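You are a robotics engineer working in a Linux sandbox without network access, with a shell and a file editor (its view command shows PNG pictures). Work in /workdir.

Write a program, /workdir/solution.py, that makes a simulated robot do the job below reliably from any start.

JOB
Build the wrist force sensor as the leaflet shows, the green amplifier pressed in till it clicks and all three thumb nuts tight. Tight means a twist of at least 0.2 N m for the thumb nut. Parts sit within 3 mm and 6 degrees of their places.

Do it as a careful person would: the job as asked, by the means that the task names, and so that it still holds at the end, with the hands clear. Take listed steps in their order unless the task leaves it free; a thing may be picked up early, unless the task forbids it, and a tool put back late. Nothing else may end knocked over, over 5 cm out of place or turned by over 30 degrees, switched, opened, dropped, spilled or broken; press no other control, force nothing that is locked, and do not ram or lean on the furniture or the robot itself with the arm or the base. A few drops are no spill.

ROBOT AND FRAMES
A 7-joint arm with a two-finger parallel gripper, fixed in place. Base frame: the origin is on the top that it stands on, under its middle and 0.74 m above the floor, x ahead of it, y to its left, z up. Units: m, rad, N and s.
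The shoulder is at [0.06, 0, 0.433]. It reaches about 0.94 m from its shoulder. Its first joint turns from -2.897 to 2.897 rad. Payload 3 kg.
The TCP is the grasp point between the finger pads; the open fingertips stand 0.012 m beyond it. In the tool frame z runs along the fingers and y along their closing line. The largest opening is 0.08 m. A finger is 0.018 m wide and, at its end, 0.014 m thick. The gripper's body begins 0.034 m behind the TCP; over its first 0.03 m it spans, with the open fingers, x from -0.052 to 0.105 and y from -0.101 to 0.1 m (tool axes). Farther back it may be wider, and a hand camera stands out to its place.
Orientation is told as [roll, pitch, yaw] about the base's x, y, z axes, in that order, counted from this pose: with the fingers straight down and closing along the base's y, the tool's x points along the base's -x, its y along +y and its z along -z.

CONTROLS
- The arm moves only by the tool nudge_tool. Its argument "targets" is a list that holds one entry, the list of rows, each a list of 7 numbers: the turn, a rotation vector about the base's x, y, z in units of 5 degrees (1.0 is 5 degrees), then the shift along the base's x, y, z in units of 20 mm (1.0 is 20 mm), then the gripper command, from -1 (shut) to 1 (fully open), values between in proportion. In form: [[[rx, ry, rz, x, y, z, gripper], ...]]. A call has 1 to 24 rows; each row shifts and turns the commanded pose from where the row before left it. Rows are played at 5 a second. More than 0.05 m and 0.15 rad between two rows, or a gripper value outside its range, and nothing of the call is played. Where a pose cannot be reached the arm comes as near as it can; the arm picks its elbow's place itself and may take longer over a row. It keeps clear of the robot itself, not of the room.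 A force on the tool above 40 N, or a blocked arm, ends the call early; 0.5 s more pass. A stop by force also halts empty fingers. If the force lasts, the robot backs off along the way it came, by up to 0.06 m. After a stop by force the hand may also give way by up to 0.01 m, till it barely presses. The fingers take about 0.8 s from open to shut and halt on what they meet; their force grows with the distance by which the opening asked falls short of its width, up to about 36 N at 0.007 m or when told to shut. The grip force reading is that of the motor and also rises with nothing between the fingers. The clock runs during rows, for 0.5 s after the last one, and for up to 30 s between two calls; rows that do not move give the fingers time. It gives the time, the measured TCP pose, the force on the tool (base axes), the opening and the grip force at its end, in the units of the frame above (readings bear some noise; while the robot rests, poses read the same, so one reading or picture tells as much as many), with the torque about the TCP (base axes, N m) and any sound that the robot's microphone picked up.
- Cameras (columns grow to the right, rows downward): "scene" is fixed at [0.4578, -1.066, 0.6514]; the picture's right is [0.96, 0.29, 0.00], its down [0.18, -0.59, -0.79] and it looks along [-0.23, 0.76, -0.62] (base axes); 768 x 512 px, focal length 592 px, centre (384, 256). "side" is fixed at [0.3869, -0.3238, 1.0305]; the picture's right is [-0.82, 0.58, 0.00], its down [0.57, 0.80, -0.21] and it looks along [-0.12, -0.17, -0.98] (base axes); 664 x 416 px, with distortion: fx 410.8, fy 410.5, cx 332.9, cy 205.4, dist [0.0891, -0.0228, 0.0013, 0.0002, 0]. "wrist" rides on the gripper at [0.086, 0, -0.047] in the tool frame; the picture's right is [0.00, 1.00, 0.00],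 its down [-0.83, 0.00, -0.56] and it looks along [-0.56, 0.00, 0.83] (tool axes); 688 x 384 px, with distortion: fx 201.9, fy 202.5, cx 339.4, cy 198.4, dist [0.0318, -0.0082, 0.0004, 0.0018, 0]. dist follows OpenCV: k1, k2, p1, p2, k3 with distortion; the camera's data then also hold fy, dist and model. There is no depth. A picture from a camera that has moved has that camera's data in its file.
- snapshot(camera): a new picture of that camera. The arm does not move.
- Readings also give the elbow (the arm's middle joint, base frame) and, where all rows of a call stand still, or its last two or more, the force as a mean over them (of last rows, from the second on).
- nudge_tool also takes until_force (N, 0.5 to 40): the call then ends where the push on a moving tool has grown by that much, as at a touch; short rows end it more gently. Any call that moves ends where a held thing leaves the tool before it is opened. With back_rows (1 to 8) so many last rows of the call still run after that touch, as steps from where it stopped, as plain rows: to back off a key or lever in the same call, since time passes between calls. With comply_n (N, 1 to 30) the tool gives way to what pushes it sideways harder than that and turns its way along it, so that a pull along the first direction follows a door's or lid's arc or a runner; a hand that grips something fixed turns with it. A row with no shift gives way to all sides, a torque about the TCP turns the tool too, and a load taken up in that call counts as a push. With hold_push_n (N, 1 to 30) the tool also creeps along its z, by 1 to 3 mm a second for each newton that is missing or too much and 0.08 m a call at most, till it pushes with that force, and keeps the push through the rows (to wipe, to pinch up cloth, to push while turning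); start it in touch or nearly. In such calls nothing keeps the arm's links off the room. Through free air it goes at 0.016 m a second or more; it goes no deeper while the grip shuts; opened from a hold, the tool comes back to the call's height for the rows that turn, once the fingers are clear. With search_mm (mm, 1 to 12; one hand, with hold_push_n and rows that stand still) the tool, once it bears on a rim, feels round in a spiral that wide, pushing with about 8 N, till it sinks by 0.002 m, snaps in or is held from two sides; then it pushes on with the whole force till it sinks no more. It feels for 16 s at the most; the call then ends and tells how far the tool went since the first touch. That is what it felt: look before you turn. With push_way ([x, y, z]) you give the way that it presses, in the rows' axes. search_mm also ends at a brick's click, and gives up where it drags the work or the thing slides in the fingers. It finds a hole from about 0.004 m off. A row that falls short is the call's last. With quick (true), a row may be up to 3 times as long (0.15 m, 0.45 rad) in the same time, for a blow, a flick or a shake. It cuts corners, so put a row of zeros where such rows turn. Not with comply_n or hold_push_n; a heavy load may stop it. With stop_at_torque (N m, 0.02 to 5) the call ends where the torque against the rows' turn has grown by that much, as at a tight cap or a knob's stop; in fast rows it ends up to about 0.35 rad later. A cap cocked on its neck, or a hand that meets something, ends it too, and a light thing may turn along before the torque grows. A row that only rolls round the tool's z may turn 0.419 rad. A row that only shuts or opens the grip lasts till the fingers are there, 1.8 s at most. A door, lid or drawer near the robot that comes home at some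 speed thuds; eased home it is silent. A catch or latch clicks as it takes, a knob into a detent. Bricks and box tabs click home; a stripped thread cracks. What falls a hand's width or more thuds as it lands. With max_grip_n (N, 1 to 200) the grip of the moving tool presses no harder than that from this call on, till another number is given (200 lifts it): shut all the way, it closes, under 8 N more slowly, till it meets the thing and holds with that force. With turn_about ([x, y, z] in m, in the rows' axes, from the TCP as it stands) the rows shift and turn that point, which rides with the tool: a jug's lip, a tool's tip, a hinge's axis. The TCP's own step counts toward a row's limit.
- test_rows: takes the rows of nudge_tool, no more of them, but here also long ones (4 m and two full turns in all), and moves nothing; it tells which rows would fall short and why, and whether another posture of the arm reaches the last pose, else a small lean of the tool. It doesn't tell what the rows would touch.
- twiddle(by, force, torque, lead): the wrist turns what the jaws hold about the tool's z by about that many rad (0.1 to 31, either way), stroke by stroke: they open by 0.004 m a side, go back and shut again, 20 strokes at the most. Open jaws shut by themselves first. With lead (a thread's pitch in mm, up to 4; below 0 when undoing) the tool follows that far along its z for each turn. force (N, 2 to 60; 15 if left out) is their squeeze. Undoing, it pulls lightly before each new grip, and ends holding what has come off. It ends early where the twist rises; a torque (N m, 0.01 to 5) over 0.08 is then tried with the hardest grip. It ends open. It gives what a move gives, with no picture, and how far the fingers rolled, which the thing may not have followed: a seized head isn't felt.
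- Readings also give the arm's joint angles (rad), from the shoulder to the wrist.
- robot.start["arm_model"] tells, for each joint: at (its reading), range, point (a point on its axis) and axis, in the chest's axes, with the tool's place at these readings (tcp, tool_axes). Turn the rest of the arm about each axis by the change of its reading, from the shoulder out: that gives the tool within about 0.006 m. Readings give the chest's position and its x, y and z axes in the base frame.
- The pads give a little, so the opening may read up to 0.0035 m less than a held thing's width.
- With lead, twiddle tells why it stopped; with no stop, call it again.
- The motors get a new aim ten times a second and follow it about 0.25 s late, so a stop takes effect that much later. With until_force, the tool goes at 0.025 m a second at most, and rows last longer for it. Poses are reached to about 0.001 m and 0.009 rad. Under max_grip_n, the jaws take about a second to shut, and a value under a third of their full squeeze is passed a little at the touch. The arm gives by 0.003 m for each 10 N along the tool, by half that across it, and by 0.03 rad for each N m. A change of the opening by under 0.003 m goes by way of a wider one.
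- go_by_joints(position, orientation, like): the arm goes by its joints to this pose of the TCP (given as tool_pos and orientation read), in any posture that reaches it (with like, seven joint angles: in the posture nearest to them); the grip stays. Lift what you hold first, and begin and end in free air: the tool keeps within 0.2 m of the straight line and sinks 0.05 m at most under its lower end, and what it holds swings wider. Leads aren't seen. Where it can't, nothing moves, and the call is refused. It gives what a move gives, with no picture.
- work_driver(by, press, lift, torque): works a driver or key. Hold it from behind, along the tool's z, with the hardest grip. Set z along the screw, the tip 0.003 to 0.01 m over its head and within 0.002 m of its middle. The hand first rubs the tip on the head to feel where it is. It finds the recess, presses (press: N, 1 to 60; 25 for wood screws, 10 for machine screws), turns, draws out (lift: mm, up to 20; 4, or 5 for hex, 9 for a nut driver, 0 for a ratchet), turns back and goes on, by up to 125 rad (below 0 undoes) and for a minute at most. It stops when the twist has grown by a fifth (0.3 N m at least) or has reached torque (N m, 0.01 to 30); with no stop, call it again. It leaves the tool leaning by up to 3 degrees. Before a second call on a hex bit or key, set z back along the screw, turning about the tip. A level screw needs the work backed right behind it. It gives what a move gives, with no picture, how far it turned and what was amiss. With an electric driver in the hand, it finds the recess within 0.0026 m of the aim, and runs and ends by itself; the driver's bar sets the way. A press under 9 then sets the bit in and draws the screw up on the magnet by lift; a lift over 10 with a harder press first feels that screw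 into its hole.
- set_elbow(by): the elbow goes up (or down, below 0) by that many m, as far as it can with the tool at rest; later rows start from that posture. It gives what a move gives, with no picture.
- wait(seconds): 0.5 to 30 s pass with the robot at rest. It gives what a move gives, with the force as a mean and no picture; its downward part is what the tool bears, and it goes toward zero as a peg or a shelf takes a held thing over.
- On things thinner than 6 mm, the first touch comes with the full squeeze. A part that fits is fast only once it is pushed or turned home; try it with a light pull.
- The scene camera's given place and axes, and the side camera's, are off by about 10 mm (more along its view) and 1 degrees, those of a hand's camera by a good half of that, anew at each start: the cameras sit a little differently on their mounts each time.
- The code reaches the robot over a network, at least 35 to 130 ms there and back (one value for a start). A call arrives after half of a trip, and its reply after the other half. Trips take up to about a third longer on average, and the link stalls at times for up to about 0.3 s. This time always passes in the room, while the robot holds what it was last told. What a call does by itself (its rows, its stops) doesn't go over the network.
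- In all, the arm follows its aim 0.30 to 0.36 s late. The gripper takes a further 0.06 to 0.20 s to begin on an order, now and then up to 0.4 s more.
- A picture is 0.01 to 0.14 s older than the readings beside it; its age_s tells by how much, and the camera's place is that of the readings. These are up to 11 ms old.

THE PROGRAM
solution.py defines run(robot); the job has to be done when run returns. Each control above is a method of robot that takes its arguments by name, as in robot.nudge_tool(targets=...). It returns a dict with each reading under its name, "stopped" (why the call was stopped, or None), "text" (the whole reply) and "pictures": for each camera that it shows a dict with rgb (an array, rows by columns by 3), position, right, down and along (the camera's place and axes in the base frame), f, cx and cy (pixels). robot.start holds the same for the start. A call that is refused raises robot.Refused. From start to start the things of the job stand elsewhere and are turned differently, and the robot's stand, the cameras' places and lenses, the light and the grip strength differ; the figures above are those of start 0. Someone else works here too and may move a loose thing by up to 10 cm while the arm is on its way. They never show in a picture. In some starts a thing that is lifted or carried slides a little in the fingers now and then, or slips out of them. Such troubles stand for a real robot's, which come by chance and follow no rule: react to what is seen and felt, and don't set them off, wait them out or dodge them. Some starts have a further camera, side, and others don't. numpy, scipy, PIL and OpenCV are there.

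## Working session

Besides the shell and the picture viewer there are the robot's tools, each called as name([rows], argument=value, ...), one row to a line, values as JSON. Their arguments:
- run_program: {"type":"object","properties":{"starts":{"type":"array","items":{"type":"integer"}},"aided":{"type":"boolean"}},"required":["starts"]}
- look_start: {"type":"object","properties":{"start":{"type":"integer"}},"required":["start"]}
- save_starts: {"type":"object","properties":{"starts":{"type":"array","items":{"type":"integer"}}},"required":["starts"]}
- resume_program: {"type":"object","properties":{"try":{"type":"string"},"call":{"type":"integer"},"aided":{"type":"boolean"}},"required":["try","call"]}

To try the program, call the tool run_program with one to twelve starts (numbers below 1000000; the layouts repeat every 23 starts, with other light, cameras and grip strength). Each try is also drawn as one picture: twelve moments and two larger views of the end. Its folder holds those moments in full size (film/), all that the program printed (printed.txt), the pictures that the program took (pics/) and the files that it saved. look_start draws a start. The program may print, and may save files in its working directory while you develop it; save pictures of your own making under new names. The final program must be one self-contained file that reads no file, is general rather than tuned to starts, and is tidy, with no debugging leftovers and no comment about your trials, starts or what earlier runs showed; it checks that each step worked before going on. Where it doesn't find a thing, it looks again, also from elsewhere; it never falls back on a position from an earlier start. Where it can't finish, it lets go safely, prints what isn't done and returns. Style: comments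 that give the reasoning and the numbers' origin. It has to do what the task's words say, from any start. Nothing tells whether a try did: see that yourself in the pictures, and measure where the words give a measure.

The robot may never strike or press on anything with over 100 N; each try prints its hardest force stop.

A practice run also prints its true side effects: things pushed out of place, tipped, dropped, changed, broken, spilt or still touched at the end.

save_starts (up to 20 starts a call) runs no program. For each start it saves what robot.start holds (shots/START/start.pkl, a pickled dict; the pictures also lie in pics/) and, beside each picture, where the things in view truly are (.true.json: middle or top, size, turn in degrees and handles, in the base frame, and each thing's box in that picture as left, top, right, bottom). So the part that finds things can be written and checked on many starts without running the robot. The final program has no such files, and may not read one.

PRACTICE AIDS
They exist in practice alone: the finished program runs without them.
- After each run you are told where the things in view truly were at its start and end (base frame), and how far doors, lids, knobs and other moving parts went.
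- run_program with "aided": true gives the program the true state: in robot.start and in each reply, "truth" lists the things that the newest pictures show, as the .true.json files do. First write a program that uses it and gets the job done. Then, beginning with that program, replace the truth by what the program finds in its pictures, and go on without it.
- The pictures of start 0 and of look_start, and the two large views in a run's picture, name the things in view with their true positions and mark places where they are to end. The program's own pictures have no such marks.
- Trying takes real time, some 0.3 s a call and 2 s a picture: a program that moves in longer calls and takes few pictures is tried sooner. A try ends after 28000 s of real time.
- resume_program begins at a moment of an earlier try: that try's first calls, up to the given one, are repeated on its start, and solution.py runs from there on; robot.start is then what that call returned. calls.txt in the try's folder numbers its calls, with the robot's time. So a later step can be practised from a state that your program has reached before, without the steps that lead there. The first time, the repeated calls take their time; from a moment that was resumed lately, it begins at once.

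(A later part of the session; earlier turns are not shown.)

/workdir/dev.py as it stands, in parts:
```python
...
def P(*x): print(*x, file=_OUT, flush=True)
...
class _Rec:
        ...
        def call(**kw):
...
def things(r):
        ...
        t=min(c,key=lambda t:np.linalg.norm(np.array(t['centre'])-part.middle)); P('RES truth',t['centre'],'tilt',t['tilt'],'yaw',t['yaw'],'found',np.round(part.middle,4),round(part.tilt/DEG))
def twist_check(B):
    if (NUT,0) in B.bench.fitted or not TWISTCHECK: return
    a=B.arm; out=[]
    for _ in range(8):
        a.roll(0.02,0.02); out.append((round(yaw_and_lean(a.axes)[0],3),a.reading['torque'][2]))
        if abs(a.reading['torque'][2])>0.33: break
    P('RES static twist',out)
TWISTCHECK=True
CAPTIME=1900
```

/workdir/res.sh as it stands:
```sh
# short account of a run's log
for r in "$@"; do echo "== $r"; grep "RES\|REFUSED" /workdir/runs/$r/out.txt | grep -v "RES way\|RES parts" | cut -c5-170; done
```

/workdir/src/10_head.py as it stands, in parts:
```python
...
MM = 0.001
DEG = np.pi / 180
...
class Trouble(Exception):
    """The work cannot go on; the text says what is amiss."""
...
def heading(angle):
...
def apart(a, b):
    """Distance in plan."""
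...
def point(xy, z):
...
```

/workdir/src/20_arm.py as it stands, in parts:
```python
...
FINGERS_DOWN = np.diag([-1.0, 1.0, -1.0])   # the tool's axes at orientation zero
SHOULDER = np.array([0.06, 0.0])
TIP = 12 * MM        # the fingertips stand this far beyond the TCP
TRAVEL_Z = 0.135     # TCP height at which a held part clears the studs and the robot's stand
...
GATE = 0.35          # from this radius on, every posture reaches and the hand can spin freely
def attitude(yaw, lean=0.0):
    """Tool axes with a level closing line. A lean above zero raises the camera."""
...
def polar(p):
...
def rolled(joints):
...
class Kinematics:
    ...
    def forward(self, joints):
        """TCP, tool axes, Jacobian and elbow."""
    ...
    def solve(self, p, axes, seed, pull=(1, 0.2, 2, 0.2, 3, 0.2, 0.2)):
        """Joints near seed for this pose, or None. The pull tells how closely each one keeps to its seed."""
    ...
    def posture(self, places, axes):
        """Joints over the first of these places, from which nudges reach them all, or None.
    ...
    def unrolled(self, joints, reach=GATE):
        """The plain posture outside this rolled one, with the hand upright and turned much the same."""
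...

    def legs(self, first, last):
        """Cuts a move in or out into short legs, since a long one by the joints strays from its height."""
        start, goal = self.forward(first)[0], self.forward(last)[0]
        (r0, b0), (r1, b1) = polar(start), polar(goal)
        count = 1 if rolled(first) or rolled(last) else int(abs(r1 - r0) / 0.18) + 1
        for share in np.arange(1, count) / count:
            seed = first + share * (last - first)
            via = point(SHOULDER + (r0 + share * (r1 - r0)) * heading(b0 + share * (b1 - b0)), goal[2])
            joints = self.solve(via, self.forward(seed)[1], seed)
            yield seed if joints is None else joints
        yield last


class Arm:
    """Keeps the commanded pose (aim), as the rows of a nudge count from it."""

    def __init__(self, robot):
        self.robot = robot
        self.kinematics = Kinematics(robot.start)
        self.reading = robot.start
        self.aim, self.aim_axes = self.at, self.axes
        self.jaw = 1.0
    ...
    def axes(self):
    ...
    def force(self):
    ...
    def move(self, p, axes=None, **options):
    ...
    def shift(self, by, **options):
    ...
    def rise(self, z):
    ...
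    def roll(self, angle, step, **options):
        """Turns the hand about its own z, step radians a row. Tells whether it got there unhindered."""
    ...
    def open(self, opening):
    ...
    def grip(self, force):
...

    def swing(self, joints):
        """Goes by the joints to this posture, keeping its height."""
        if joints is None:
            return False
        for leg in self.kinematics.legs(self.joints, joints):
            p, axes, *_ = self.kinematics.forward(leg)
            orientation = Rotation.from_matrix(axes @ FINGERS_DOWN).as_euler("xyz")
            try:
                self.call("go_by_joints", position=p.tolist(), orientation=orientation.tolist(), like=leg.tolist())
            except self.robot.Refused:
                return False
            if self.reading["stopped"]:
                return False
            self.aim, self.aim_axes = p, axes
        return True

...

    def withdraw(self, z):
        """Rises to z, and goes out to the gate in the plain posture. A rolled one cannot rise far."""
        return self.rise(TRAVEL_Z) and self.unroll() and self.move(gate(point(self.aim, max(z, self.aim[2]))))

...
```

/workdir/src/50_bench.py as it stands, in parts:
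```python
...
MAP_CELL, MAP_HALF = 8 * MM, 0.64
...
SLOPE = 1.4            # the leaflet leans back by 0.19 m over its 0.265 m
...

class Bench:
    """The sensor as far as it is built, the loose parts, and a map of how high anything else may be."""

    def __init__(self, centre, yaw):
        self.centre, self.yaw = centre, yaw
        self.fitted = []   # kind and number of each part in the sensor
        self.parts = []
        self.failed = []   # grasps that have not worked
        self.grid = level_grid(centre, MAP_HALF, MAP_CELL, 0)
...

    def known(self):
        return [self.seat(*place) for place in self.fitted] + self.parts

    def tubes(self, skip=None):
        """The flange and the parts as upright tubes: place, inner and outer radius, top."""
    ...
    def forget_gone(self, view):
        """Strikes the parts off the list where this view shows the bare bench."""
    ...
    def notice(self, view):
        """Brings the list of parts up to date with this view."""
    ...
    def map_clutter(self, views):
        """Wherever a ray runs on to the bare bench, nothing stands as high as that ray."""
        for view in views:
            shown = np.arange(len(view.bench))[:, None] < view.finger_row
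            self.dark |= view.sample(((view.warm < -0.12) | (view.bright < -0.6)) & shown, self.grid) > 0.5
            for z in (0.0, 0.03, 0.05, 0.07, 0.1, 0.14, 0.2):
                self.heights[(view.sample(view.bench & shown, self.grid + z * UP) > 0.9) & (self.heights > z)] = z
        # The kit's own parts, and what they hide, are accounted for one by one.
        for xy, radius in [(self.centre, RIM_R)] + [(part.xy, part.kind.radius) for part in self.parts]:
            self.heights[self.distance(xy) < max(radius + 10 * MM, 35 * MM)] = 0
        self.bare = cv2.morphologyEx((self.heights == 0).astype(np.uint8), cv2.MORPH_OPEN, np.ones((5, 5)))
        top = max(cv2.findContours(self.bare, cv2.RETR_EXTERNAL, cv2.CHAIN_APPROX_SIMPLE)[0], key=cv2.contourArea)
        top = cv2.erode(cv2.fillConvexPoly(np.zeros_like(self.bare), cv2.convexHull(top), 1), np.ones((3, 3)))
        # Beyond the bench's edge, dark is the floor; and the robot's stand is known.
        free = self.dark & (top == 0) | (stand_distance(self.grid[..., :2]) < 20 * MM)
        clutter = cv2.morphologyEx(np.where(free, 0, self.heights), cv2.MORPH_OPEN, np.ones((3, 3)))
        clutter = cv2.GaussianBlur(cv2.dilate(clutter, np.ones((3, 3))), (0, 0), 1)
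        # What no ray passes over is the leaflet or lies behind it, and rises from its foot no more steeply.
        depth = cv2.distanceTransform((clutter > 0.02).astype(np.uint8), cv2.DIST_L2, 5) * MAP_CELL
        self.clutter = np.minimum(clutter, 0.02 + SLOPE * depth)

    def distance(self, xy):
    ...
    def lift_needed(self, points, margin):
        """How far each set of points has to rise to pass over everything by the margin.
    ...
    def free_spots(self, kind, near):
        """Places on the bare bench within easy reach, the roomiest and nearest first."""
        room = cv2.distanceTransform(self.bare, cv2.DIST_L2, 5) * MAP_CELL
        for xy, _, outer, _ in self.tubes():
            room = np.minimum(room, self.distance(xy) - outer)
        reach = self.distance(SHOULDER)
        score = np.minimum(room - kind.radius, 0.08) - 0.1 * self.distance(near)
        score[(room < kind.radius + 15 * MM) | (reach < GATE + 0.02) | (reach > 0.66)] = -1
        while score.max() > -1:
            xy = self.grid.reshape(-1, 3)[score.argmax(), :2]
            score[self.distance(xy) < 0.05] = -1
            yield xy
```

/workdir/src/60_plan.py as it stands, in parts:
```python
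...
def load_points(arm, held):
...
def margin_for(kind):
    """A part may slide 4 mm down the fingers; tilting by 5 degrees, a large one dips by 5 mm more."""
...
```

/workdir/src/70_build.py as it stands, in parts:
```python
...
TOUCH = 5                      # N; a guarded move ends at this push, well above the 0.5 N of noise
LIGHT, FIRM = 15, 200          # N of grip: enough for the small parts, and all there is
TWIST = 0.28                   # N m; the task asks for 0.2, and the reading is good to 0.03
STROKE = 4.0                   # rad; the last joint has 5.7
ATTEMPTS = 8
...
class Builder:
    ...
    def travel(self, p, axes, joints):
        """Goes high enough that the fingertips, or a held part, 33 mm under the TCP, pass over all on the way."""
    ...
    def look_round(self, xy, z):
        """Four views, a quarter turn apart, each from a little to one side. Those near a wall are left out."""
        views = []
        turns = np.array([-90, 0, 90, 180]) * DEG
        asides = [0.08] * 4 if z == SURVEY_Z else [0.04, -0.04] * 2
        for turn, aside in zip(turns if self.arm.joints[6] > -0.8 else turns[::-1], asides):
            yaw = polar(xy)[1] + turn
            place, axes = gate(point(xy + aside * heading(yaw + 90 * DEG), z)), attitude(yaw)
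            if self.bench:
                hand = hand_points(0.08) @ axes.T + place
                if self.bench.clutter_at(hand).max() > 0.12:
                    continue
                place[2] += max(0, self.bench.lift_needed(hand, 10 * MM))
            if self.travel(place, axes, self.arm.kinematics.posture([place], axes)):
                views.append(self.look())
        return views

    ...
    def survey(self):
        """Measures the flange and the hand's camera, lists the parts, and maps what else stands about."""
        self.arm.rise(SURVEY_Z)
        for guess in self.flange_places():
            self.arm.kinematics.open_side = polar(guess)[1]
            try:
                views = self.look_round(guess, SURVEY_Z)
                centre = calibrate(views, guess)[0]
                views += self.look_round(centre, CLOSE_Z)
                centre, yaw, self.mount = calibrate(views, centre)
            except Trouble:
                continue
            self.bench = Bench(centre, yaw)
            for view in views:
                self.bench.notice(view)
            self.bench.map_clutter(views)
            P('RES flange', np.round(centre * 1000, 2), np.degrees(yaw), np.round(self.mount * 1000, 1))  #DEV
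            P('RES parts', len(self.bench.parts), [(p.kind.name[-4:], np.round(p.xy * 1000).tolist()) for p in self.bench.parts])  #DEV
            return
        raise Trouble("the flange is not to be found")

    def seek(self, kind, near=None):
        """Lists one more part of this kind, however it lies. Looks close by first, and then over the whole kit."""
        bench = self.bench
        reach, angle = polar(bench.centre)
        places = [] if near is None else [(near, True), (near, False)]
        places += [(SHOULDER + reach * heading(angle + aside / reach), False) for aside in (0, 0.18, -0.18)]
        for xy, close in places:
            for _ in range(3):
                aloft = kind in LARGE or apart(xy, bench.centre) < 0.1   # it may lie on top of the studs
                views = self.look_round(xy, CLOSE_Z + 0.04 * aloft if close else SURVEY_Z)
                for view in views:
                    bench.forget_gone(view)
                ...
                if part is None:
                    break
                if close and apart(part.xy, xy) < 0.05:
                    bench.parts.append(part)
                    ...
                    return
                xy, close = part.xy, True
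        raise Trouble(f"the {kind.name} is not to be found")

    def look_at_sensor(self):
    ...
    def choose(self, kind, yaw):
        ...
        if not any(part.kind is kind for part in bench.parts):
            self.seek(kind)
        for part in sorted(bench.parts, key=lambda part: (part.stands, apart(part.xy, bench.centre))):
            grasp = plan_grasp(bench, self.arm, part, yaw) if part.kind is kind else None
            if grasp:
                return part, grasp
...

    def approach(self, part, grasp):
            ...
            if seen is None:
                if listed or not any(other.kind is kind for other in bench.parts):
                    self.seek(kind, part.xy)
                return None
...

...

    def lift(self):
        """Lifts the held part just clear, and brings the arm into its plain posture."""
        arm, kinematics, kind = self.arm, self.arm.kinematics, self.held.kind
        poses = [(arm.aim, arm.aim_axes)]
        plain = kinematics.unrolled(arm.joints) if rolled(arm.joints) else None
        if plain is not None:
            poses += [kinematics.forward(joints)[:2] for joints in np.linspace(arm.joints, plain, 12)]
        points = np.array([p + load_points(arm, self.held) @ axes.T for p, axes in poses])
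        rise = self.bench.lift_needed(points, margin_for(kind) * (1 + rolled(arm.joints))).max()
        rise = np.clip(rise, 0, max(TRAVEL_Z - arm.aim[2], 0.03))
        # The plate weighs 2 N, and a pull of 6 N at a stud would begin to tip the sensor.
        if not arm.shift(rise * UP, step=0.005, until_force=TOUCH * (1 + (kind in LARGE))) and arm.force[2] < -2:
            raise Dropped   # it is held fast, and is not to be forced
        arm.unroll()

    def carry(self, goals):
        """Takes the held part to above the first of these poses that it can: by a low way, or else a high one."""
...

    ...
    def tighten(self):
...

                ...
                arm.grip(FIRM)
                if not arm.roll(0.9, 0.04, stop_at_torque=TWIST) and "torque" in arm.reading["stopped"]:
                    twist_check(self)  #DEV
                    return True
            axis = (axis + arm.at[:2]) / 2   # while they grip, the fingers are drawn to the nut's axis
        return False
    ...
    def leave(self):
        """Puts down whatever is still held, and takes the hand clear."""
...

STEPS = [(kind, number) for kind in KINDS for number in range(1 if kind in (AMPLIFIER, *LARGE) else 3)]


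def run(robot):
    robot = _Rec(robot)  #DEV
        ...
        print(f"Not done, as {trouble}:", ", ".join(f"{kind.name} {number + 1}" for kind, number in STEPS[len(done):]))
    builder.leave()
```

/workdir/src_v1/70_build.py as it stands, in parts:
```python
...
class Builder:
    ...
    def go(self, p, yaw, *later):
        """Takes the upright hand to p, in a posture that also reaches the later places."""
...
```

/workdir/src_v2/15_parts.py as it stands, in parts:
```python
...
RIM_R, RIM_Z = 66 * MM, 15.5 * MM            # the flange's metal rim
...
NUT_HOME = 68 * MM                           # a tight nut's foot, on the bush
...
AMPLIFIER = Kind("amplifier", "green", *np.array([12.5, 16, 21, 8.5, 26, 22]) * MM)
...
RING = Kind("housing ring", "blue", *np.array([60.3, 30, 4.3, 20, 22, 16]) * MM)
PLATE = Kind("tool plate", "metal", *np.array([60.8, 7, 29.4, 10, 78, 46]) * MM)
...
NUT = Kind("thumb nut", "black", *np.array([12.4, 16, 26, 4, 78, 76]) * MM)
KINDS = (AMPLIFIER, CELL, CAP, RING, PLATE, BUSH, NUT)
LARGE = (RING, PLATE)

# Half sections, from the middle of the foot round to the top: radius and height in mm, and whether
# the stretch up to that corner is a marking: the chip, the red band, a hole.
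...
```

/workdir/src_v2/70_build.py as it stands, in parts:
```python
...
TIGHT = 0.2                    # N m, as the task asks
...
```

```bash
cd /workdir && python - <<'P'
s=open('/workdir/src/20_arm.py').read()
a=s.index('    def legs(self, first, last):'); b=s.index('class Arm:')
s=s[:a]+'''    def legs(self, first, last):
        """Postures on the way to the last one, the farthest first, each with the share of the way that it makes.

        A long move in or out by the joints strays from its height, so no leg makes more than 0.18 m of it.
        """
        start, goal = self.forward(first)[0], self.forward(last)[0]
        (r0, b0), (r1, b1) = polar(start), polar(goal)
        plain = not rolled(first) and not rolled(last)
        for share in np.array([1, 0.5, 0.27, 0.15]) / (1 + plain * int(abs(r1 - r0) / 0.18)):
            seed = first + share * (last - first)
            via = point(SHOULDER + (r0 + share * (r1 - r0)) * heading(b0 + share * (b1 - b0)), goal[2])
            joints = self.solve(via, self.forward(seed)[1], seed) if plain and share < 1 else None
            yield seed if joints is None else joints, share


'''+s[b:]
a=s.index('    def swing(self, joints):'); b=s.index('    def withdraw(self, z):')
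s=s[:a]+'''    def go(self, joints):
        """One move by the joints. Tells whether the robot has agreed to it."""
        p, axes, *_ = self.kinematics.forward(joints)
        orientation = Rotation.from_matrix(axes @ FINGERS_DOWN).as_euler("xyz")
        try:
            self.call("go_by_joints", position=p.tolist(), orientation=orientation.tolist(), like=joints.tolist())
        except self.robot.Refused:
            return False
        if not self.reading["stopped"]:
            self.aim, self.aim_axes = p, axes
        return True

    def swing(self, joints):
        """Goes to this posture, keeping its height. Where a long leg is refused, shorter ones may do."""
        for _ in range(12 * (joints is not None)):
            made = next((share for leg, share in self.kinematics.legs(self.joints, joints) if self.go(leg)), None)
            if made is None or self.reading["stopped"]:
                break
            if made == 1:
                return True
        return False

    def unroll(self):
        """Brings the arm into the plain posture. Where that fails, it tries higher up and farther out."""
        for reach in GATE + np.array([0, 0.03, 0.06]):
            if not rolled(self.joints) or self.swing(self.kinematics.unrolled(self.joints, reach)):
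                return True
            self.rise(TRAVEL_Z)
        return False

'''+s[b:]
open('/workdir/src/20_arm.py','w').write(s)

s=open('/workdir/src/50_bench.py').read()
s=s.replace('''        room = cv2.distanceTransform(self.bare, cv2.DIST_L2, 5) * MAP_CELL
        for xy, _, outer, _ in self.tubes():
            room = np.minimum(room, self.distance(xy) - outer)
        reach = self.distance(SHOULDER)
        score = np.minimum(room - kind.radius, 0.08) - 0.1 * self.distance(near)
''','''        room = depth_in(self.bare)
        for xy, _, outer, _ in self.tubes():
            room = np.minimum(room, self.distance(xy) - outer)
        reach = self.distance(SHOULDER)
        # To take the part again, the hand's body has to fit in beside the sensor and other tall things.
        headroom = np.minimum(self.distance(self.centre) - RIM_R, depth_in(self.clutter < 0.05)) - 0.06
        score = np.minimum(np.minimum(room - kind.radius, headroom), 0.06) - 0.1 * self.distance(near)
''')
s=s.replace('''        depth = cv2.distanceTransform((clutter > 0.02).astype(np.uint8), cv2.DIST_L2, 5) * MAP_CELL
        self.clutter = np.minimum(clutter, 0.02 + SLOPE * depth)
''','''        self.clutter = np.minimum(clutter, 0.02 + SLOPE * depth_in(clutter > 0.02))
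''')
s=s.replace('''class Bench:''','''def depth_in(region):
    """How far each cell of the map lies inside this region."""
    return cv2.distanceTransform(region.astype(np.uint8), cv2.DIST_L2, 5) * MAP_CELL


class Bench:''')
s=s.replace('''    def known(self):''','''    def short_of(self, kind):
        """Whether fewer parts of this kind are known than the sensor takes."""
        return sum(part.kind is kind for part in self.known()) < sum(other is kind for other, _ in STEPS)

    def known(self):''')
open('/workdir/src/50_bench.py','w').write(s)

s=open('/workdir/src/15_parts.py').read()
s=s.replace('''LARGE = (RING, PLATE)
''','''LARGE = (RING, PLATE)
STEPS = [(kind, number) for kind in KINDS for number in range(1 if kind in (AMPLIFIER, *LARGE) else 3)]
''')
open('/workdir/src/15_parts.py','w').write(s)

s=open('/workdir/src/70_build.py').read()
s=s.replace('''STEPS = [(kind, number) for kind in KINDS for number in range(1 if kind in (AMPLIFIER, *LARGE) else 3)]


''','')
s=s.replace('''TWIST = 0.28                   # N m; the task asks for 0.2, and the reading is good to 0.03
''','''TIGHT = 0.2                    # N m, as the task asks; the wrist reads it to about 0.03
''')
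s=s.replace('''                if not arm.roll(0.9, 0.04, stop_at_torque=TWIST) and "torque" in arm.reading["stopped"]:
                    twist_check(self)  #DEV
                    return True
''','''                # A stop takes the load off. A weak grip may slip short of it, and then its twist can be read.
                arm.roll(0.95, 0.04, stop_at_torque=TIGHT + 0.16)
                P('RES twist', arm.reading["stopped"], arm.reading["torque"])  #DEV
                if "torque" in (arm.reading["stopped"] or "") or arm.reading["torque"][2] > TIGHT + 0.06:
                    return True
''')
s=s.replace('''        views = []
        turns = np.array([-90, 0, 90, 180]) * DEG
''','''        views = []
        xy = SHOULDER + min(polar(xy)[0], 0.7) * heading(polar(xy)[1])   # the upright hand reaches 0.8 m
        turns = np.array([-90, 0, 90, 180]) * DEG
''')
s=s.replace('''                self.bench.notice(view)
            self.bench.map_clutter(views)
''','''                self.bench.notice(view)
            for view in views:   # glare on the bench may pass for metal in one view
                self.bench.forget_gone(view)
            self.bench.map_clutter(views)
''')
s=s.replace('''        """Lists one more part of this kind, however it lies. Looks close by first, and then over the whole kit."""''','''        """Tries to list one more part of this kind, however it lies: close by first, then all over the kit."""''')
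s=s.replace('''            for _ in range(3):
                aloft''','''            for again in (True, True, False):
                aloft''')
s=s.replace('''                if close and apart(part.xy, xy) < 0.05:''','''                if close and apart(part.xy, xy) < 0.05 or not again:''')
s=s.replace('''                xy, close = part.xy, True
        raise Trouble(f"the {kind.name} is not to be found")
''','''                xy, close = part.xy, True
''')
s=s.replace('''            self.seek(kind)
        for part in sorted''','''            self.seek(kind)
        if not any(part.kind is kind for part in bench.parts):
            raise Trouble(f"the {kind.name} is not to be found")
        for part in sorted''')
s=s.replace('''                if listed or not any(other.kind is kind for other in bench.parts):
''','''                if bench.short_of(kind):
''')
a=s.index('    def lift(self):'); b=s.index('    def carry(self, goals):')
s=s[:a]+'''    def lift(self):
        """Draws the held part clear along the fingers, the way they came, and brings the arm into its plain posture."""
        arm, kinematics, kind = self.arm, self.arm.kinematics, self.held.kind
        back = arm.aim_axes[:, 2] / arm.aim_axes[2, 2] * (RING.height + margin_for(kind))
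        # The plate weighs 2 N, and a pull of 6 N at a stud would begin to tip the sensor.
        if not arm.shift(back, step=0.005, until_force=TOUCH * (1 + (kind in LARGE))) and arm.force[2] < -2:
            raise Dropped   # it is held fast, and is not to be forced
        plain = kinematics.unrolled(arm.joints) if rolled(arm.joints) else None
        if plain is not None:
            poses = [kinematics.forward(joints)[:2] for joints in np.linspace(arm.joints, plain, 12)]
            points = np.array([p + load_points(arm, self.held) @ axes.T for p, axes in poses])
            arm.rise(min(TRAVEL_Z, arm.aim[2] + self.bench.lift_needed(points, margin_for(kind) + 6 * MM).max()))
        arm.unroll()

'''+s[b:]
s=s.replace('''    builder.leave()
''','''    builder.leave()
    twist_check(builder)  #DEV
''')
open('/workdir/src/70_build.py','w').write(s)

s=open('/workdir/dev.py').read()
a=s.index('def twist_check(B):'); b=s.index('TWISTCHECK=True')
s=s[:a]+'''def twist_check(B):
    if (NUT,2) not in B.bench.fitted or not TWISTCHECK: return
    a=B.arm
    for n in range(3):
        seat=B.bench.seat(NUT,n); ax=attitude(polar(seat.xy)[1]+1); tcp=point(seat.xy,NUT_HOME+NUT.grip+TIP); up=point(tcp,TRAVEL_Z)
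        a.open(0.034); B.travel(up,ax,a.kinematics.posture((up,tcp),ax)); a.move(tcp,step=0.005,until_force=TOUCH); a.grip(FIRM); out=[]
        for _ in range(12):
            a.roll(0.02,0.02); out.append(a.reading['torque'][2])
            if abs(a.reading['torque'][2])>0.36: break
        P('RES static twist',n,out); a.open(0.034); a.rise(TRAVEL_Z)
'''+s[b:]
open('/workdir/dev.py','w').write(s)
P
sh mk.sh; grep -n "legs" src/*.py
```

```text
src/20_arm.py:132:    def legs(self, first, last):
src/20_arm.py:264:            made = next((share for leg, share in self.kinematics.legs(self.joints, joints) if self.go(leg)), None)
```

run_program(starts=[22,18,21,19,16,14], aided=true)

```text
start 22: the program ran to its end; ended at 1284 s after 740 calls; force stops 0; side effects: none; picture: runs/020_start22/film.png
truly, at the start (base frame, m): load cell middle [0.025, -0.411, 0.013], turned -151.0 degrees; load cap middle [0.138, -0.255, 0.006], turned -23.0 degrees; preload bush middle [0.317, -0.345, 0.008], turned 178.0 degrees; load cell middle [0.323, -0.261, 0.013], turned -114.0 degrees; load cap middle [0.085, -0.29, 0.006], turned -16.0 degrees; preload bush middle [0.34, -0.185, 0.008], turned 150.0 degrees; load cell middle [0.244, -0.139, 0.013], turned 155.0 degrees; load cap middle [0.212, -0.268, 0.006], turned 142.0 degrees; preload bush middle [0.28, -0.052, 0.008], turned 143.0 degrees; housing ring middle [0.332, -0.561, 0.015], turned 82.0 degrees; tool plate middle [0.133, -0.563, 0.011], turned -132.0 degrees; amplifier module middle [0.287, -0.443, 0.008], turned -7.0 degrees; thumb nut middle [0.014, -0.494, 0.008], turned -121.0 degrees; thumb nut middle [0.221, -0.203, 0.008], turned -82.0 degrees; thumb nut middle [0.029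, -0.341, 0.008], turned 76.0 degrees; force sensor leaflet middle [-0.146, -0.472, 0.133], turned 82.0 degrees
truly, at the end (base frame, m): load cell middle [0.203, -0.362, 0.028], turned -122.0 degrees; load cap middle [0.202, -0.428, 0.04], turned -24.0 degrees; preload bush middle [0.228, -0.395, 0.06], turned -162.0 degrees; load cell middle [0.147, -0.394, 0.028], turned -81.0 degrees; load cap middle [0.148, -0.394, 0.04], turned -16.0 degrees; preload bush middle [0.165, -0.358, 0.061], turned -175.0 degrees; load cell middle [0.203, -0.428, 0.028], turned 154.0 degrees; load cap middle [0.204, -0.362, 0.04], turned 157.0 degrees; preload bush middle [0.163, -0.43, 0.061], turned -16.0 degrees; housing ring middle [0.186, -0.395, 0.031], turned 78.0 degrees; tool plate middle [0.185, -0.394, 0.057], turned -151.0 degrees; amplifier module middle [0.185, -0.395, 0.03], turned -1.0 degrees; thumb nut middle [0.164, -0.431, 0.076], turned -70.0 degrees; thumb nut middle [0.164, -0.358, 0.076], turned 131.0 degrees; thumb nut middle [0.227, -0.395, 0.076], turned -80.0 degrees; sensor flange middle [0.185, -0.395, 0.039], turned 89.0 degrees

start 18: the program ran to its end; ended at 1212 s after 687 calls; force stops 0; side effects: none; picture: runs/020_start18/film.png
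truly, at the start (base frame, m): load cell middle [0.47, 0.174, 0.013], turned 159.0 degrees; load cap middle [0.355, 0.139, 0.006], turned -20.0 degrees; preload bush middle [0.08, 0.341, 0.008], turned 132.0 degrees; load cell middle [0.304, 0.454, 0.013], turned -110.0 degrees; load cap middle [0.015, 0.424, 0.006], turned 102.0 degrees; preload bush middle [0.248, 0.317, 0.008], turned 177.0 degrees; load cell middle [0.02, 0.353, 0.013], turned 42.0 degrees; load cap middle [0.128, 0.236, 0.006], turned 52.0 degrees; preload bush middle [0.354, 0.472, 0.008], turned -151.0 degrees; housing ring middle [0.529, 0.368, 0.015], turned 115.0 degrees; tool plate middle [0.572, 0.19, 0.011], turned 172.0 degrees; amplifier module middle [0.402, 0.109, 0.008], turned -31.0 degrees; thumb nut middle [0.35, 0.393, 0.008], turned -52.0 degrees; thumb nut middle [0.255, 0.417, 0.008], turned 124.0 degrees; thumb nut middle [0.299, 0.174, 0.008], turned 89.0 degrees; sensor flange middle [0.345, 0.285, 0.039], turned 180.0 degrees
truly, at the end (base frame, m): load cell middle [0.312, 0.303, 0.028], turned 160.0 degrees; load cap middle [0.312, 0.304, 0.04], turned -18.0 degrees; preload bush middle [0.381, 0.264, 0.06], turned 110.0 degrees; load cell middle [0.344, 0.247, 0.028], turned -98.0 degrees; load cap middle [0.378, 0.302, 0.04], turned 71.0 degrees; preload bush middle [0.345, 0.327, 0.06], turned -114.0 degrees; load cell middle [0.378, 0.303, 0.028], turned 133.0 degrees; preload bush middle [0.308, 0.264, 0.061], turned -152.0 degrees; housing ring middle [0.344, 0.285, 0.031], turned 112.0 degrees; tool plate middle [0.346, 0.285, 0.056], turned 179.0 degrees; amplifier module middle [0.345, 0.284, 0.03], turned -1.0 degrees; thumb nut middle [0.345, 0.326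, 0.076], turned 29.0 degrees; thumb nut middle [0.381, 0.263, 0.076], turned 98.0 degrees; thumb nut middle [0.308, 0.264, 0.076], turned 46.0 degrees; sensor flange middle [0.345, 0.284, 0.039], turned 179.0 degrees; tennis ball middle [0.673, 0.323, 0.037], turned -178.0 degrees

start 21: the program ran to its end; ended at 1108 s after 617 calls; force stops 0; side effects: none; picture: runs/020_start21/film.png
truly, at the start (base frame, m): load cell middle [0.636, -0.38, 0.013], turned 39.0 degrees; load cap middle [0.487, -0.167, 0.006], turned -30.0 degrees; preload bush middle [0.416, -0.105, 0.008], turned -133.0 degrees; load cell middle [0.46, -0.43, 0.013], turned 37.0 degrees; load cap middle [0.404, -0.449, 0.006], turned -42.0 degrees; preload bush middle [0.36, -0.389, 0.008], turned 135.0 degrees; load cell middle [0.531, -0.298, 0.013], turned 76.0 degrees; load cap middle [0.418, -0.383, 0.006], turned 161.0 degrees; preload bush middle [0.487, -0.306, 0.008], turned -56.0 degrees; housing ring middle [0.191, -0.368, 0.015], turned -3.0 degrees; tool plate middle [0.139, -0.193, 0.011], turned 26.0 degrees; amplifier module middle [0.755, -0.282, 0.008], turned -82.0 degrees; thumb nut middle [0.497, -0.369, 0.008], turned 88.0 degrees; thumb nut middle [0.273, -0.165, 0.008], turned -105.0 degrees; thumb nut middle [0.584, -0.414, 0.008], turned 15.0 degrees; sensor flange middle [0.355, -0.285, 0.039], turned 0.0 degrees
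truly, at the end (base frame, m): load cell middle [0.322, -0.303, 0.028], turned 19.0 degrees; load cap middle [0.323, -0.303, 0.04], turned -46.0 degrees; preload bush middle [0.32, -0.264, 0.061], turned -93.0 degrees; load cell middle [0.355, -0.246, 0.028], turned 37.0 degrees; load cap middle [0.355, -0.246, 0.04], turned -42.0 degrees; preload bush middle [0.355, -0.326, 0.06], turned 160.0 degrees; load cell middle [0.388, -0.303, 0.028], turned 76.0 degrees; load cap middle [0.388, -0.304, 0.04], turned 145.0 degrees; preload bush middle [0.392, -0.264, 0.061], turned -168.0 degrees; housing ring middle [0.355, -0.285, 0.031], turned -2.0 degrees; tool plate middle [0.355, -0.284, 0.057], turned -1.0 degrees; amplifier module middle [0.355, -0.285, 0.03], turned -90.0 degrees; thumb nut middle [0.391, -0.264, 0.076], turned -6.0 degrees; thumb nut middle [0.354, -0.327, 0.076], turned 105.0 degrees; thumb nut middle [0.318, -0.264, 0.076], turned 143.0 degrees; sensor flange middle [0.355, -0.285, 0.039], turned 0.0 degrees

start 19: the program ran to its end; ended at 543 s after 331 calls; force stops 0; side effects: none; picture: runs/020_start19/film.png
truly, at the start (base frame, m): load cell middle [0.442, 0.119, 0.013], turned 21.0 degrees; load cap middle [0.051, 0.395, 0.006], turned -148.0 degrees; preload bush middle [0.245, 0.071, 0.008], turned -97.0 degrees; load cell middle [0.261, 0.289, 0.013], turned 15.0 degrees; load cap middle [0.215, 0.295, 0.006], turned -74.0 degrees; preload bush middle [0.439, 0.397, 0.008], turned -163.0 degrees; load cell middle [0.179, 0.388, 0.013], turned -1.0 degrees; load cap middle [0.004, 0.224, 0.006], turned -71.0 degrees; preload bush middle [0.259, 0.207, 0.008], turned -20.0 degrees; housing ring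 middle [0.562, 0.365, 0.015], turned -10.0 degrees; tool plate middle [0.556, 0.204, 0.011], turned -101.0 degrees; amplifier module middle [0.382, 0.125, 0.008], turned -103.0 degrees; thumb nut middle [0.305, 0.345, 0.008], turned 118.0 degrees; thumb nut middle [0.099, 0.296, 0.008], turned 135.0 degrees; thumb nut middle [0.379, 0.051, 0.008], turned -107.0 degrees; force sensor leaflet middle [0.374, -0.093, 0.133], turned -177.0 degrees
truly, at the end (base frame, m): load cell middle [0.362, 0.254, 0.029], turned 11.0 degrees; load cap middle [-0.042, 0.404, 0.006], turned -151.0 degrees; preload bush middle [0.245, 0.071, 0.008], turned -97.0 degrees; load cell middle [0.395, 0.198, 0.029], turned 29.0 degrees; load cap middle [0.362, 0.254, 0.041], turned -104.0 degrees; preload bush middle [0.439, 0.397, 0.008], turned -163.0 degrees; load cell middle [0.428, 0.254, 0.029], turned -1.0 degrees; load cap middle [0.395, 0.198, 0.041], turned 109.0 degrees; preload bush middle [0.259, 0.207, 0.008], turned -20.0 degrees; housing ring middle [0.562, 0.365, 0.015], turned -10.0 degrees; tool plate middle [0.556, 0.204, 0.011], turned -101.0 degrees; amplifier module middle [0.395, 0.235, 0.03], turned -90.0 degrees; thumb nut middle [0.305, 0.345, 0.008], turned 118.0 degrees; thumb nut middle [0.099, 0.296, 0.008], turned 135.0 degrees; thumb nut middle [0.379, 0.051, 0.008], turned -107.0 degrees; force sensor leaflet middle [0.374, -0.093, 0.133], turned -177.0 degrees
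Not done, as the load cap is not to be found: load cap 3, housing ring 1, tool plate 1, preload bush 1, preload bush 2, preload bush 3, thumb nut 1, thumb nut 2, thumb nut 3

start 16: the program crashed; ended at 1903 s after 1009 calls; force stops 0; side effects: fs nut0 is still touched; picture: runs/020_start16/film.png
truly, at the start (base frame, m): load cell middle [0.219, -0.17, 0.013], turned 32.0 degrees; load cap middle [0.093, -0.345, 0.006], turned -111.0 degrees; preload bush middle [0.333, -0.044, 0.008], turned -105.0 degrees; load cell middle [0.305, -0.229, 0.013], turned 31.0 degrees; load cap middle [0.144, -0.24, 0.006], turned 12.0 degrees; preload bush middle [0.132, -0.31, 0.008], turned -70.0 degrees; load cell middle [0.328, -0.107, 0.013], turned 140.0 degrees; load cap middle [0.336, -0.445, 0.006], turned 12.0 degrees; preload bush middle [0.171, -0.187, 0.008], turned -144.0 degrees; housing ring middle [0.322, -0.559, 0.015], turned 167.0 degrees; tool plate middle [0.103, -0.572, 0.011], turned -87.0 degrees; amplifier module middle [0.367, -0.367, 0.008], turned 85.0 degrees; thumb nut middle [0.27, -0.278, 0.008], turned -164.0 degrees; thumb nut middle [0.114, -0.198, 0.008], turned 170.0 degrees; thumb nut middle [0.057, -0.408, 0.008], turned -21.0 degrees; sensor flange middle [0.235, -0.395, 0.039], turned 90.0 degrees
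truly, at the end (base frame, m): load cell middle [0.199, -0.395, 0.029], turned 33.0 degrees; load cap middle [0.255, -0.36, 0.04], turned -110.0 degrees; preload bush middle [0.218, -0.43, 0.061], turned -96.0 degrees; load cell middle [0.256, -0.361, 0.028], turned 30.0 degrees; load cap middle [0.256, -0.426, 0.04], turned -5.0 degrees; preload bush middle [0.28, -0.393, 0.06], turned -83.0 degrees; load cell middle [0.256, -0.426, 0.028], turned 136.0 degrees; load cap middle [0.199, -0.395, 0.041], turned -22.0 degrees; preload bush middle [0.217, -0.358, 0.061], turned -142.0 degrees; housing ring middle [0.237, -0.394, 0.031], turned 164.0 degrees; tool plate middle [0.237, -0.393, 0.057], turned -30.0 degrees; thumb nut middle [0.28, -0.394, 0.076], turned 132.0 degrees; thumb nut middle [0.114, -0.198, 0.008], turned 170.0 degrees; thumb nut middle [0.057, -0.408, 0.008], turned -21.0 degrees; sensor flange middle [0.238, -0.394, 0.039], turned 91.0 degrees; tennis ball middle [0.248, -0.705, 0.037], turned 95.0 degrees
Traceback (most recent call last):
  File "solution.py", line 1747, in run
    builder.install(*step)
    ~~~~~~~~~~~~~~~^^^^^^^
  File "solution.py", line 1717, in install
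    if self.attempt(kind, number):
       ~~~~~~~~~~~~^^^^^^^^^^^^^^
  File "solution.py", line 1701, in attempt
    tight = kind is NUT and self.tighten()
                            ~~~~~~~~~~~~^^
  File "solution.py", line 1658, in tighten
    arm.roll(0.95, 0.04, stop_at_torque=TIGHT + 0.16)
    ~~~~~~~~^^^^^^^^^^^^^^^^^^^^^^^^^^^^^^^^^^^^^^^^^
  File "solution.py", line 439, in roll
    return not self.call("nudge_tool", targets=[[row] * count], **options)["stopped"]
               ~~~~~~~~~^^^^^^^^^^^^^^^^^^^^^^^^^^^^^^^^^^^^^^^^^^^^^^^^^^
  File "solution.py", line 384, in call
    self.reading = getattr(self.robot, control)(**arguments)
                   ~~~~~~~~~~~~~~~~~~~~~~~~~~~~^^^^^^^^^^^^^
  File "solution.py", line 1772, in call
    if r.get('time', 0) > CAPTIME: raise RuntimeError('dev time cap')
                                   ^^^^^^^^^^^^^^^^^^^^^^^^^^^^^^^^^^
RuntimeError: dev time cap

start 14: the program ran to its end; ended at 1505 s after 784 calls; force stops 0; side effects: none; picture: runs/020_start14/film.png
truly, at the start (base frame, m): load cell middle [0.215, -0.24, 0.013], turned 70.0 degrees; load cap middle [0.417, -0.354, 0.006], turned -20.0 degrees; preload bush middle [0.338, -0.356, 0.008], turned 43.0 degrees; load cell middle [0.286, -0.199, 0.013], turned -101.0 degrees; load cap middle [0.085, -0.214, 0.006], turned 155.0 degrees; preload bush middle [0.348, -0.306, 0.008], turned -126.0 degrees; load cell middle [0.208, -0.155, 0.013], turned 92.0 degrees; load cap middle [0.222, -0.041, 0.006], turned 84.0 degrees; preload bush middle [0.384, -0.184, 0.008], turned 30.0 degrees; housing ring middle [0.346, -0.549, 0.015], turned -12.0 degrees; tool plate middle [0.09, -0.669, 0.011], turned 77.0 degrees; amplifier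 module middle [0.079, -0.539, 0.008], turned -41.0 degrees; thumb nut middle [0.338, -0.408, 0.008], turned -21.0 degrees; thumb nut middle [0.229, -0.295, 0.008], turned 17.0 degrees; thumb nut middle [0.343, -0.129, 0.008], turned -141.0 degrees
truly, at the end (base frame, m): load cell middle [0.253, -0.356, 0.028], turned 75.0 degrees; load cap middle [0.253, -0.356, 0.04], turned -11.0 degrees; preload bush middle [0.28, -0.386, 0.06], turned -24.0 degrees; load cell middle [0.199, -0.394, 0.029], turned -124.0 degrees; load cap middle [0.199, -0.394, 0.041], turned 159.0 degrees; preload bush middle [0.214, -0.356, 0.061], turned -93.0 degrees; load cell middle [0.258, -0.422, 0.028], turned 98.0 degrees; load cap middle [0.259, -0.421, 0.04], turned 29.0 degrees; preload bush middle [0.22, -0.427, 0.061], turned 43.0 degrees; housing ring middle [0.237, -0.39, 0.031], turned -8.0 degrees; tool plate middle [0.238, -0.389, 0.057], turned 95.0 degrees; amplifier module middle [0.237, -0.39, 0.03], turned 5.0 degrees; thumb nut middle [0.338, -0.408, 0.008], turned -21.0 degrees; thumb nut middle [0.279, -0.387, 0.076], turned -73.0 degrees; thumb nut middle [0.343, -0.129, 0.008], turned -141.0 degrees; sensor flange middle [0.237, -0.39, 0.039], turned 95.0 degrees
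Not done, as the thumb nut would not go in: thumb nut 1, thumb nut 2, thumb nut 3
```

```bash
cd /workdir; python brief.py 020_start{22,18,21,19,16,14}; for r in 22 18 21 16 14; do echo "== $r"; grep "RES grip load cell" runs/020_start$r/out.txt | head -1; grep "RES grip housing" runs/020_start$r/out.txt | head -1; grep "RES twist\|RES static\|nut top" runs/020_start$r/out.txt | sed 's/the torque grew by the amount asked/T/; s/RES //' | head -9 | cut -c1-120; done; sh res.sh 020_start19 | tail -22 | cut -c1-200;  grep "RES parts" runs/020_start19/out.txt
```

```text
020_start22 n=15 ampl@82 cell@118 cell@158 REFUSED cell@209 cap@242 DROP loc cap@328 REFUSED cap@373 ring@407 plat@441 bush@472 bush@506 REFUSED bush@569 RECENTRE nut@781 REFUSED RECENTRE nut@1003 nut@1218
020_start18 n=16 ampl@85 cell@119 cell@164 cell@227 cap@263 put cap@336 cap@374 ring@409 RECENTRE plat@465 bush@506 srch RECENTRE bush@561 RECENTRE bush@620 nut@790 nut@968 nut@1142
020_start21 n=15 ampl@87 cell@121 cell@155 cell@198 cap@229 cap@262 cap@300 ring@333 put plat@417 bush@457 bush@492 bush@526 nut@699 nut@882 nut@1036
020_start19 n=14 ampl@77 DROP loc RECENTRE cell@181 cell@235 cell@271 cap@301 loc REFUSED REFUSED REFUSED REFUSED REFUSED REFUSED REFUSED REFUSED loc loc put cap@461 loc loc loc
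020_start16 n=15 ampl@85 cell@117 REFUSED cell@166 srch cell@207 loc loc cap@318 cap@359 REFUSED cap@404 ring@441 plat@480 bush@512 put srch bush@576 srch bush@645 loc loc loc
020_start14 n=15 ampl@87 cell@126 srch cell@171 REFUSED cell@221 cap@255 put cap@325 REFUSED cap@379 ring@414 plat@455 bush@493 bush@532 bush@575 loc loc DROP loc DROP loc DROP loc DROP loc DROP loc DROP loc
== 22
RES grip load cell 6.9 8.0 25.1
RES grip housing ring 3.6 4.3 30.9
twist None [0.03, -0.04, 0.24]
twist None [-0.04, 0.0, 0.07]
twist None [0.12, 0.01, -0.04]
twist stopped in row 3: T; the commanded pose is now the measured one [0.02, 0.05, -0.02]
nut top 0.3 [ 0.1 -0.7  0.9]
twist None [-0.03, 0.02, 0.02]
twist None [0.1, 0.0, 0.19]
twist stopped in row 17: T; the commanded pose is now the measured one [0.02, 0.02, -0.06]
nut top 0.2 [-0.1  0.5  1.1]
== 18
RES grip load cell 6.8 8.0 22.0
RES grip housing ring 4.4 4.3 44.3
twist stopped in row 21: T; the commanded pose is now the measured one [0.03, -0.02, -0.15]
nut top 0.0 [ 0.7 -0.2  1.4]
twist None [-0.09, -0.13, 0.17]
twist None [-0.04, 0.05, 0.3]
nut top 0.4 [0.4 0.  1. ]
twist None [0.09, 0.05, 0.12]
twist stopped in row 6: T; the commanded pose is now the measured one [-0.04, 0.02, -0.16]
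nut top 0.2 [ 0.7 -0.1  0. ]
static twist 0 [0.09, 0.2, 0.19, 0.21, 0.16, 0.24, 0.23, 0.24, 0.22, 0.19, 0.21, 0.22]
== 21
RES grip load cell 6.9 8.0 14.5
RES grip housing ring 4.9 4.3 38.8
twist stopped in row 21: T; the commanded pose is now the measured one [-0.05, -0.05, -0.01]
nut top 0.1 [-0.4  0.1  1.5]
twist None [-0.03, -0.06, 0.11]
twist None [0.02, -0.01, 0.17]
twist stopped in row 23: T; the commanded pose is now the measured one [0.02, 0.01, -0.11]
nut top 0.1 [ 0.5 -0.5  0.4]
twist stopped in row 11: T; the commanded pose is now the measured one [-0.01, -0.02, -0.12]
nut top 0.8 [0.1 0.1 0.7]
static twist 0 [0.2, 0.18, 0.2, 0.16, 0.23, 0.32, 0.29, 0.28, 0.29, 0.3, 0.27, 0.35]
== 16
RES grip load cell 7.1 8.0 16.9
RES grip housing ring 4.9 4.3 21.8
twist None [-0.03, 0.05, 0.18]
twist None [0.0, 0.0, 0.08]
twist None [-0.02, 0.04, 0.04]
twist None [-0.05, 0.02, 0.24]
twist None [0.06, 0.09, 0.03]
twist None [0.01, 0.06, -0.05]
twist None [-0.02, 0.01, 0.02]
twist None [0.0, -0.03, 0.04]
twist None [-0.03, 0.06, 0.09]
== 14
RES grip load cell 6.8 8.0 18.2
RES grip housing ring 5.3 4.3 21.8
twist None [0.0, -0.03, 0.21]
twist None [0.01, -0.01, 0.08]
twist None [-0.03, -0.01, 0.14]
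twist None [0.03, 0.01, 0.19]
twist None [0.04, 0.07, 0.12]
twist None [0.01, 0.06, 0.16]
twist None [0.0, 0.01, 0.1]
twist None [0.0, -0.03, 0.09]
twist None [0.0, -0.03, 0.01]
8 go_by_joints REFUSED it found no way there; nothing moved
9 go_by_joints REFUSED it found no way there; nothing moved
0 go_by_joints REFUSED it found no way there; nothing moved
2 go_by_joints REFUSED it found no way there; nothing moved
3 go_by_joints REFUSED it found no way there; nothing moved
4 go_by_joints REFUSED it found no way there; nothing moved
5 go_by_joints REFUSED it found no way there; nothing moved
locate load cap [(' cap', [-42.2, 404.3, 5.8], 0, 0.88), (' cap', [3.8, 224.7, 5.8], 0, 0.83)]
locate load cap [(' cap', [-41.8, 404.2, 5.9], 1, 0.88), (' cap', [4.5, 225.8, 6.6], 6, 0.95)]
truth [0.004, 0.224, 0.006] tilt 0 yaw -71.0 found [0.0045 0.2258 0.0066] 6
plan load cap [  4.5 225.8   6.6] 6 [96. 50.] 0.028 7.8 [1.7 0.5 0.  2.2 0.1 1.2 0. ]
grip load cap 16.9 18.0 15.1
put down [195. 352.  18.] [90. 50.]
plan load cap [194.5 347.8   5.8] 0 [270.   0.] 0.028 0.0 [ 1.2  0.3  0.   2.8 -0.   0.1 -3.5]
grip load cap 16.8 18.0 15.5
down load cap [ 0.39 -0.04  0.4 ] [-0.3  0.   0.3] True
shows load cap 1.0
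recentre 1 [-0.05  0.13  0.28] 0.64 0.66
fitted load cap 1 461.0
locate load cap [('bush', [722.6, 142.4, 12.0], 136, 0.0), (' cap', [482.0, -81.4, 5.8], 180, -0.66), ('bush', [724.2, 124.2, 9.7], 90, -0.0), (' cap', [524.2, -76.0,
locate load cap [(' cap', [-42.3, 404.0, 5.8], 0, 0.76)]
locate load cap [(' cap', [793.2, 242.5, 10.0], 136, 0.19), ('bush', [721.6, 148.9, 9.7], 90, -0.0), ('bush', [708.9, 117.5, 12.1], 49, 0.0), ('bush', [747.3, 155.4, 
RES parts 14 [('late', [556.0, 203.0]), ('cell', [179.0, 388.0]), (' cap', [215.0, 294.0]), (' nut', [379.0, 50.0]), ('bush', [439.0, 397.0]), ('ring', [562.0, 366.0]), (' cap', [50.0, 395.0]), (' nut', [99.0, 293.0]), ('fier', [382.0, 125.0]), ('cell', [309.0, 348.0]), ('cell', [443.0, 119.0]), ('cell', [261.0, 290.0]), ('bush', [244.0, 70.0]), ('bush', [258.0, 207.0])]
```

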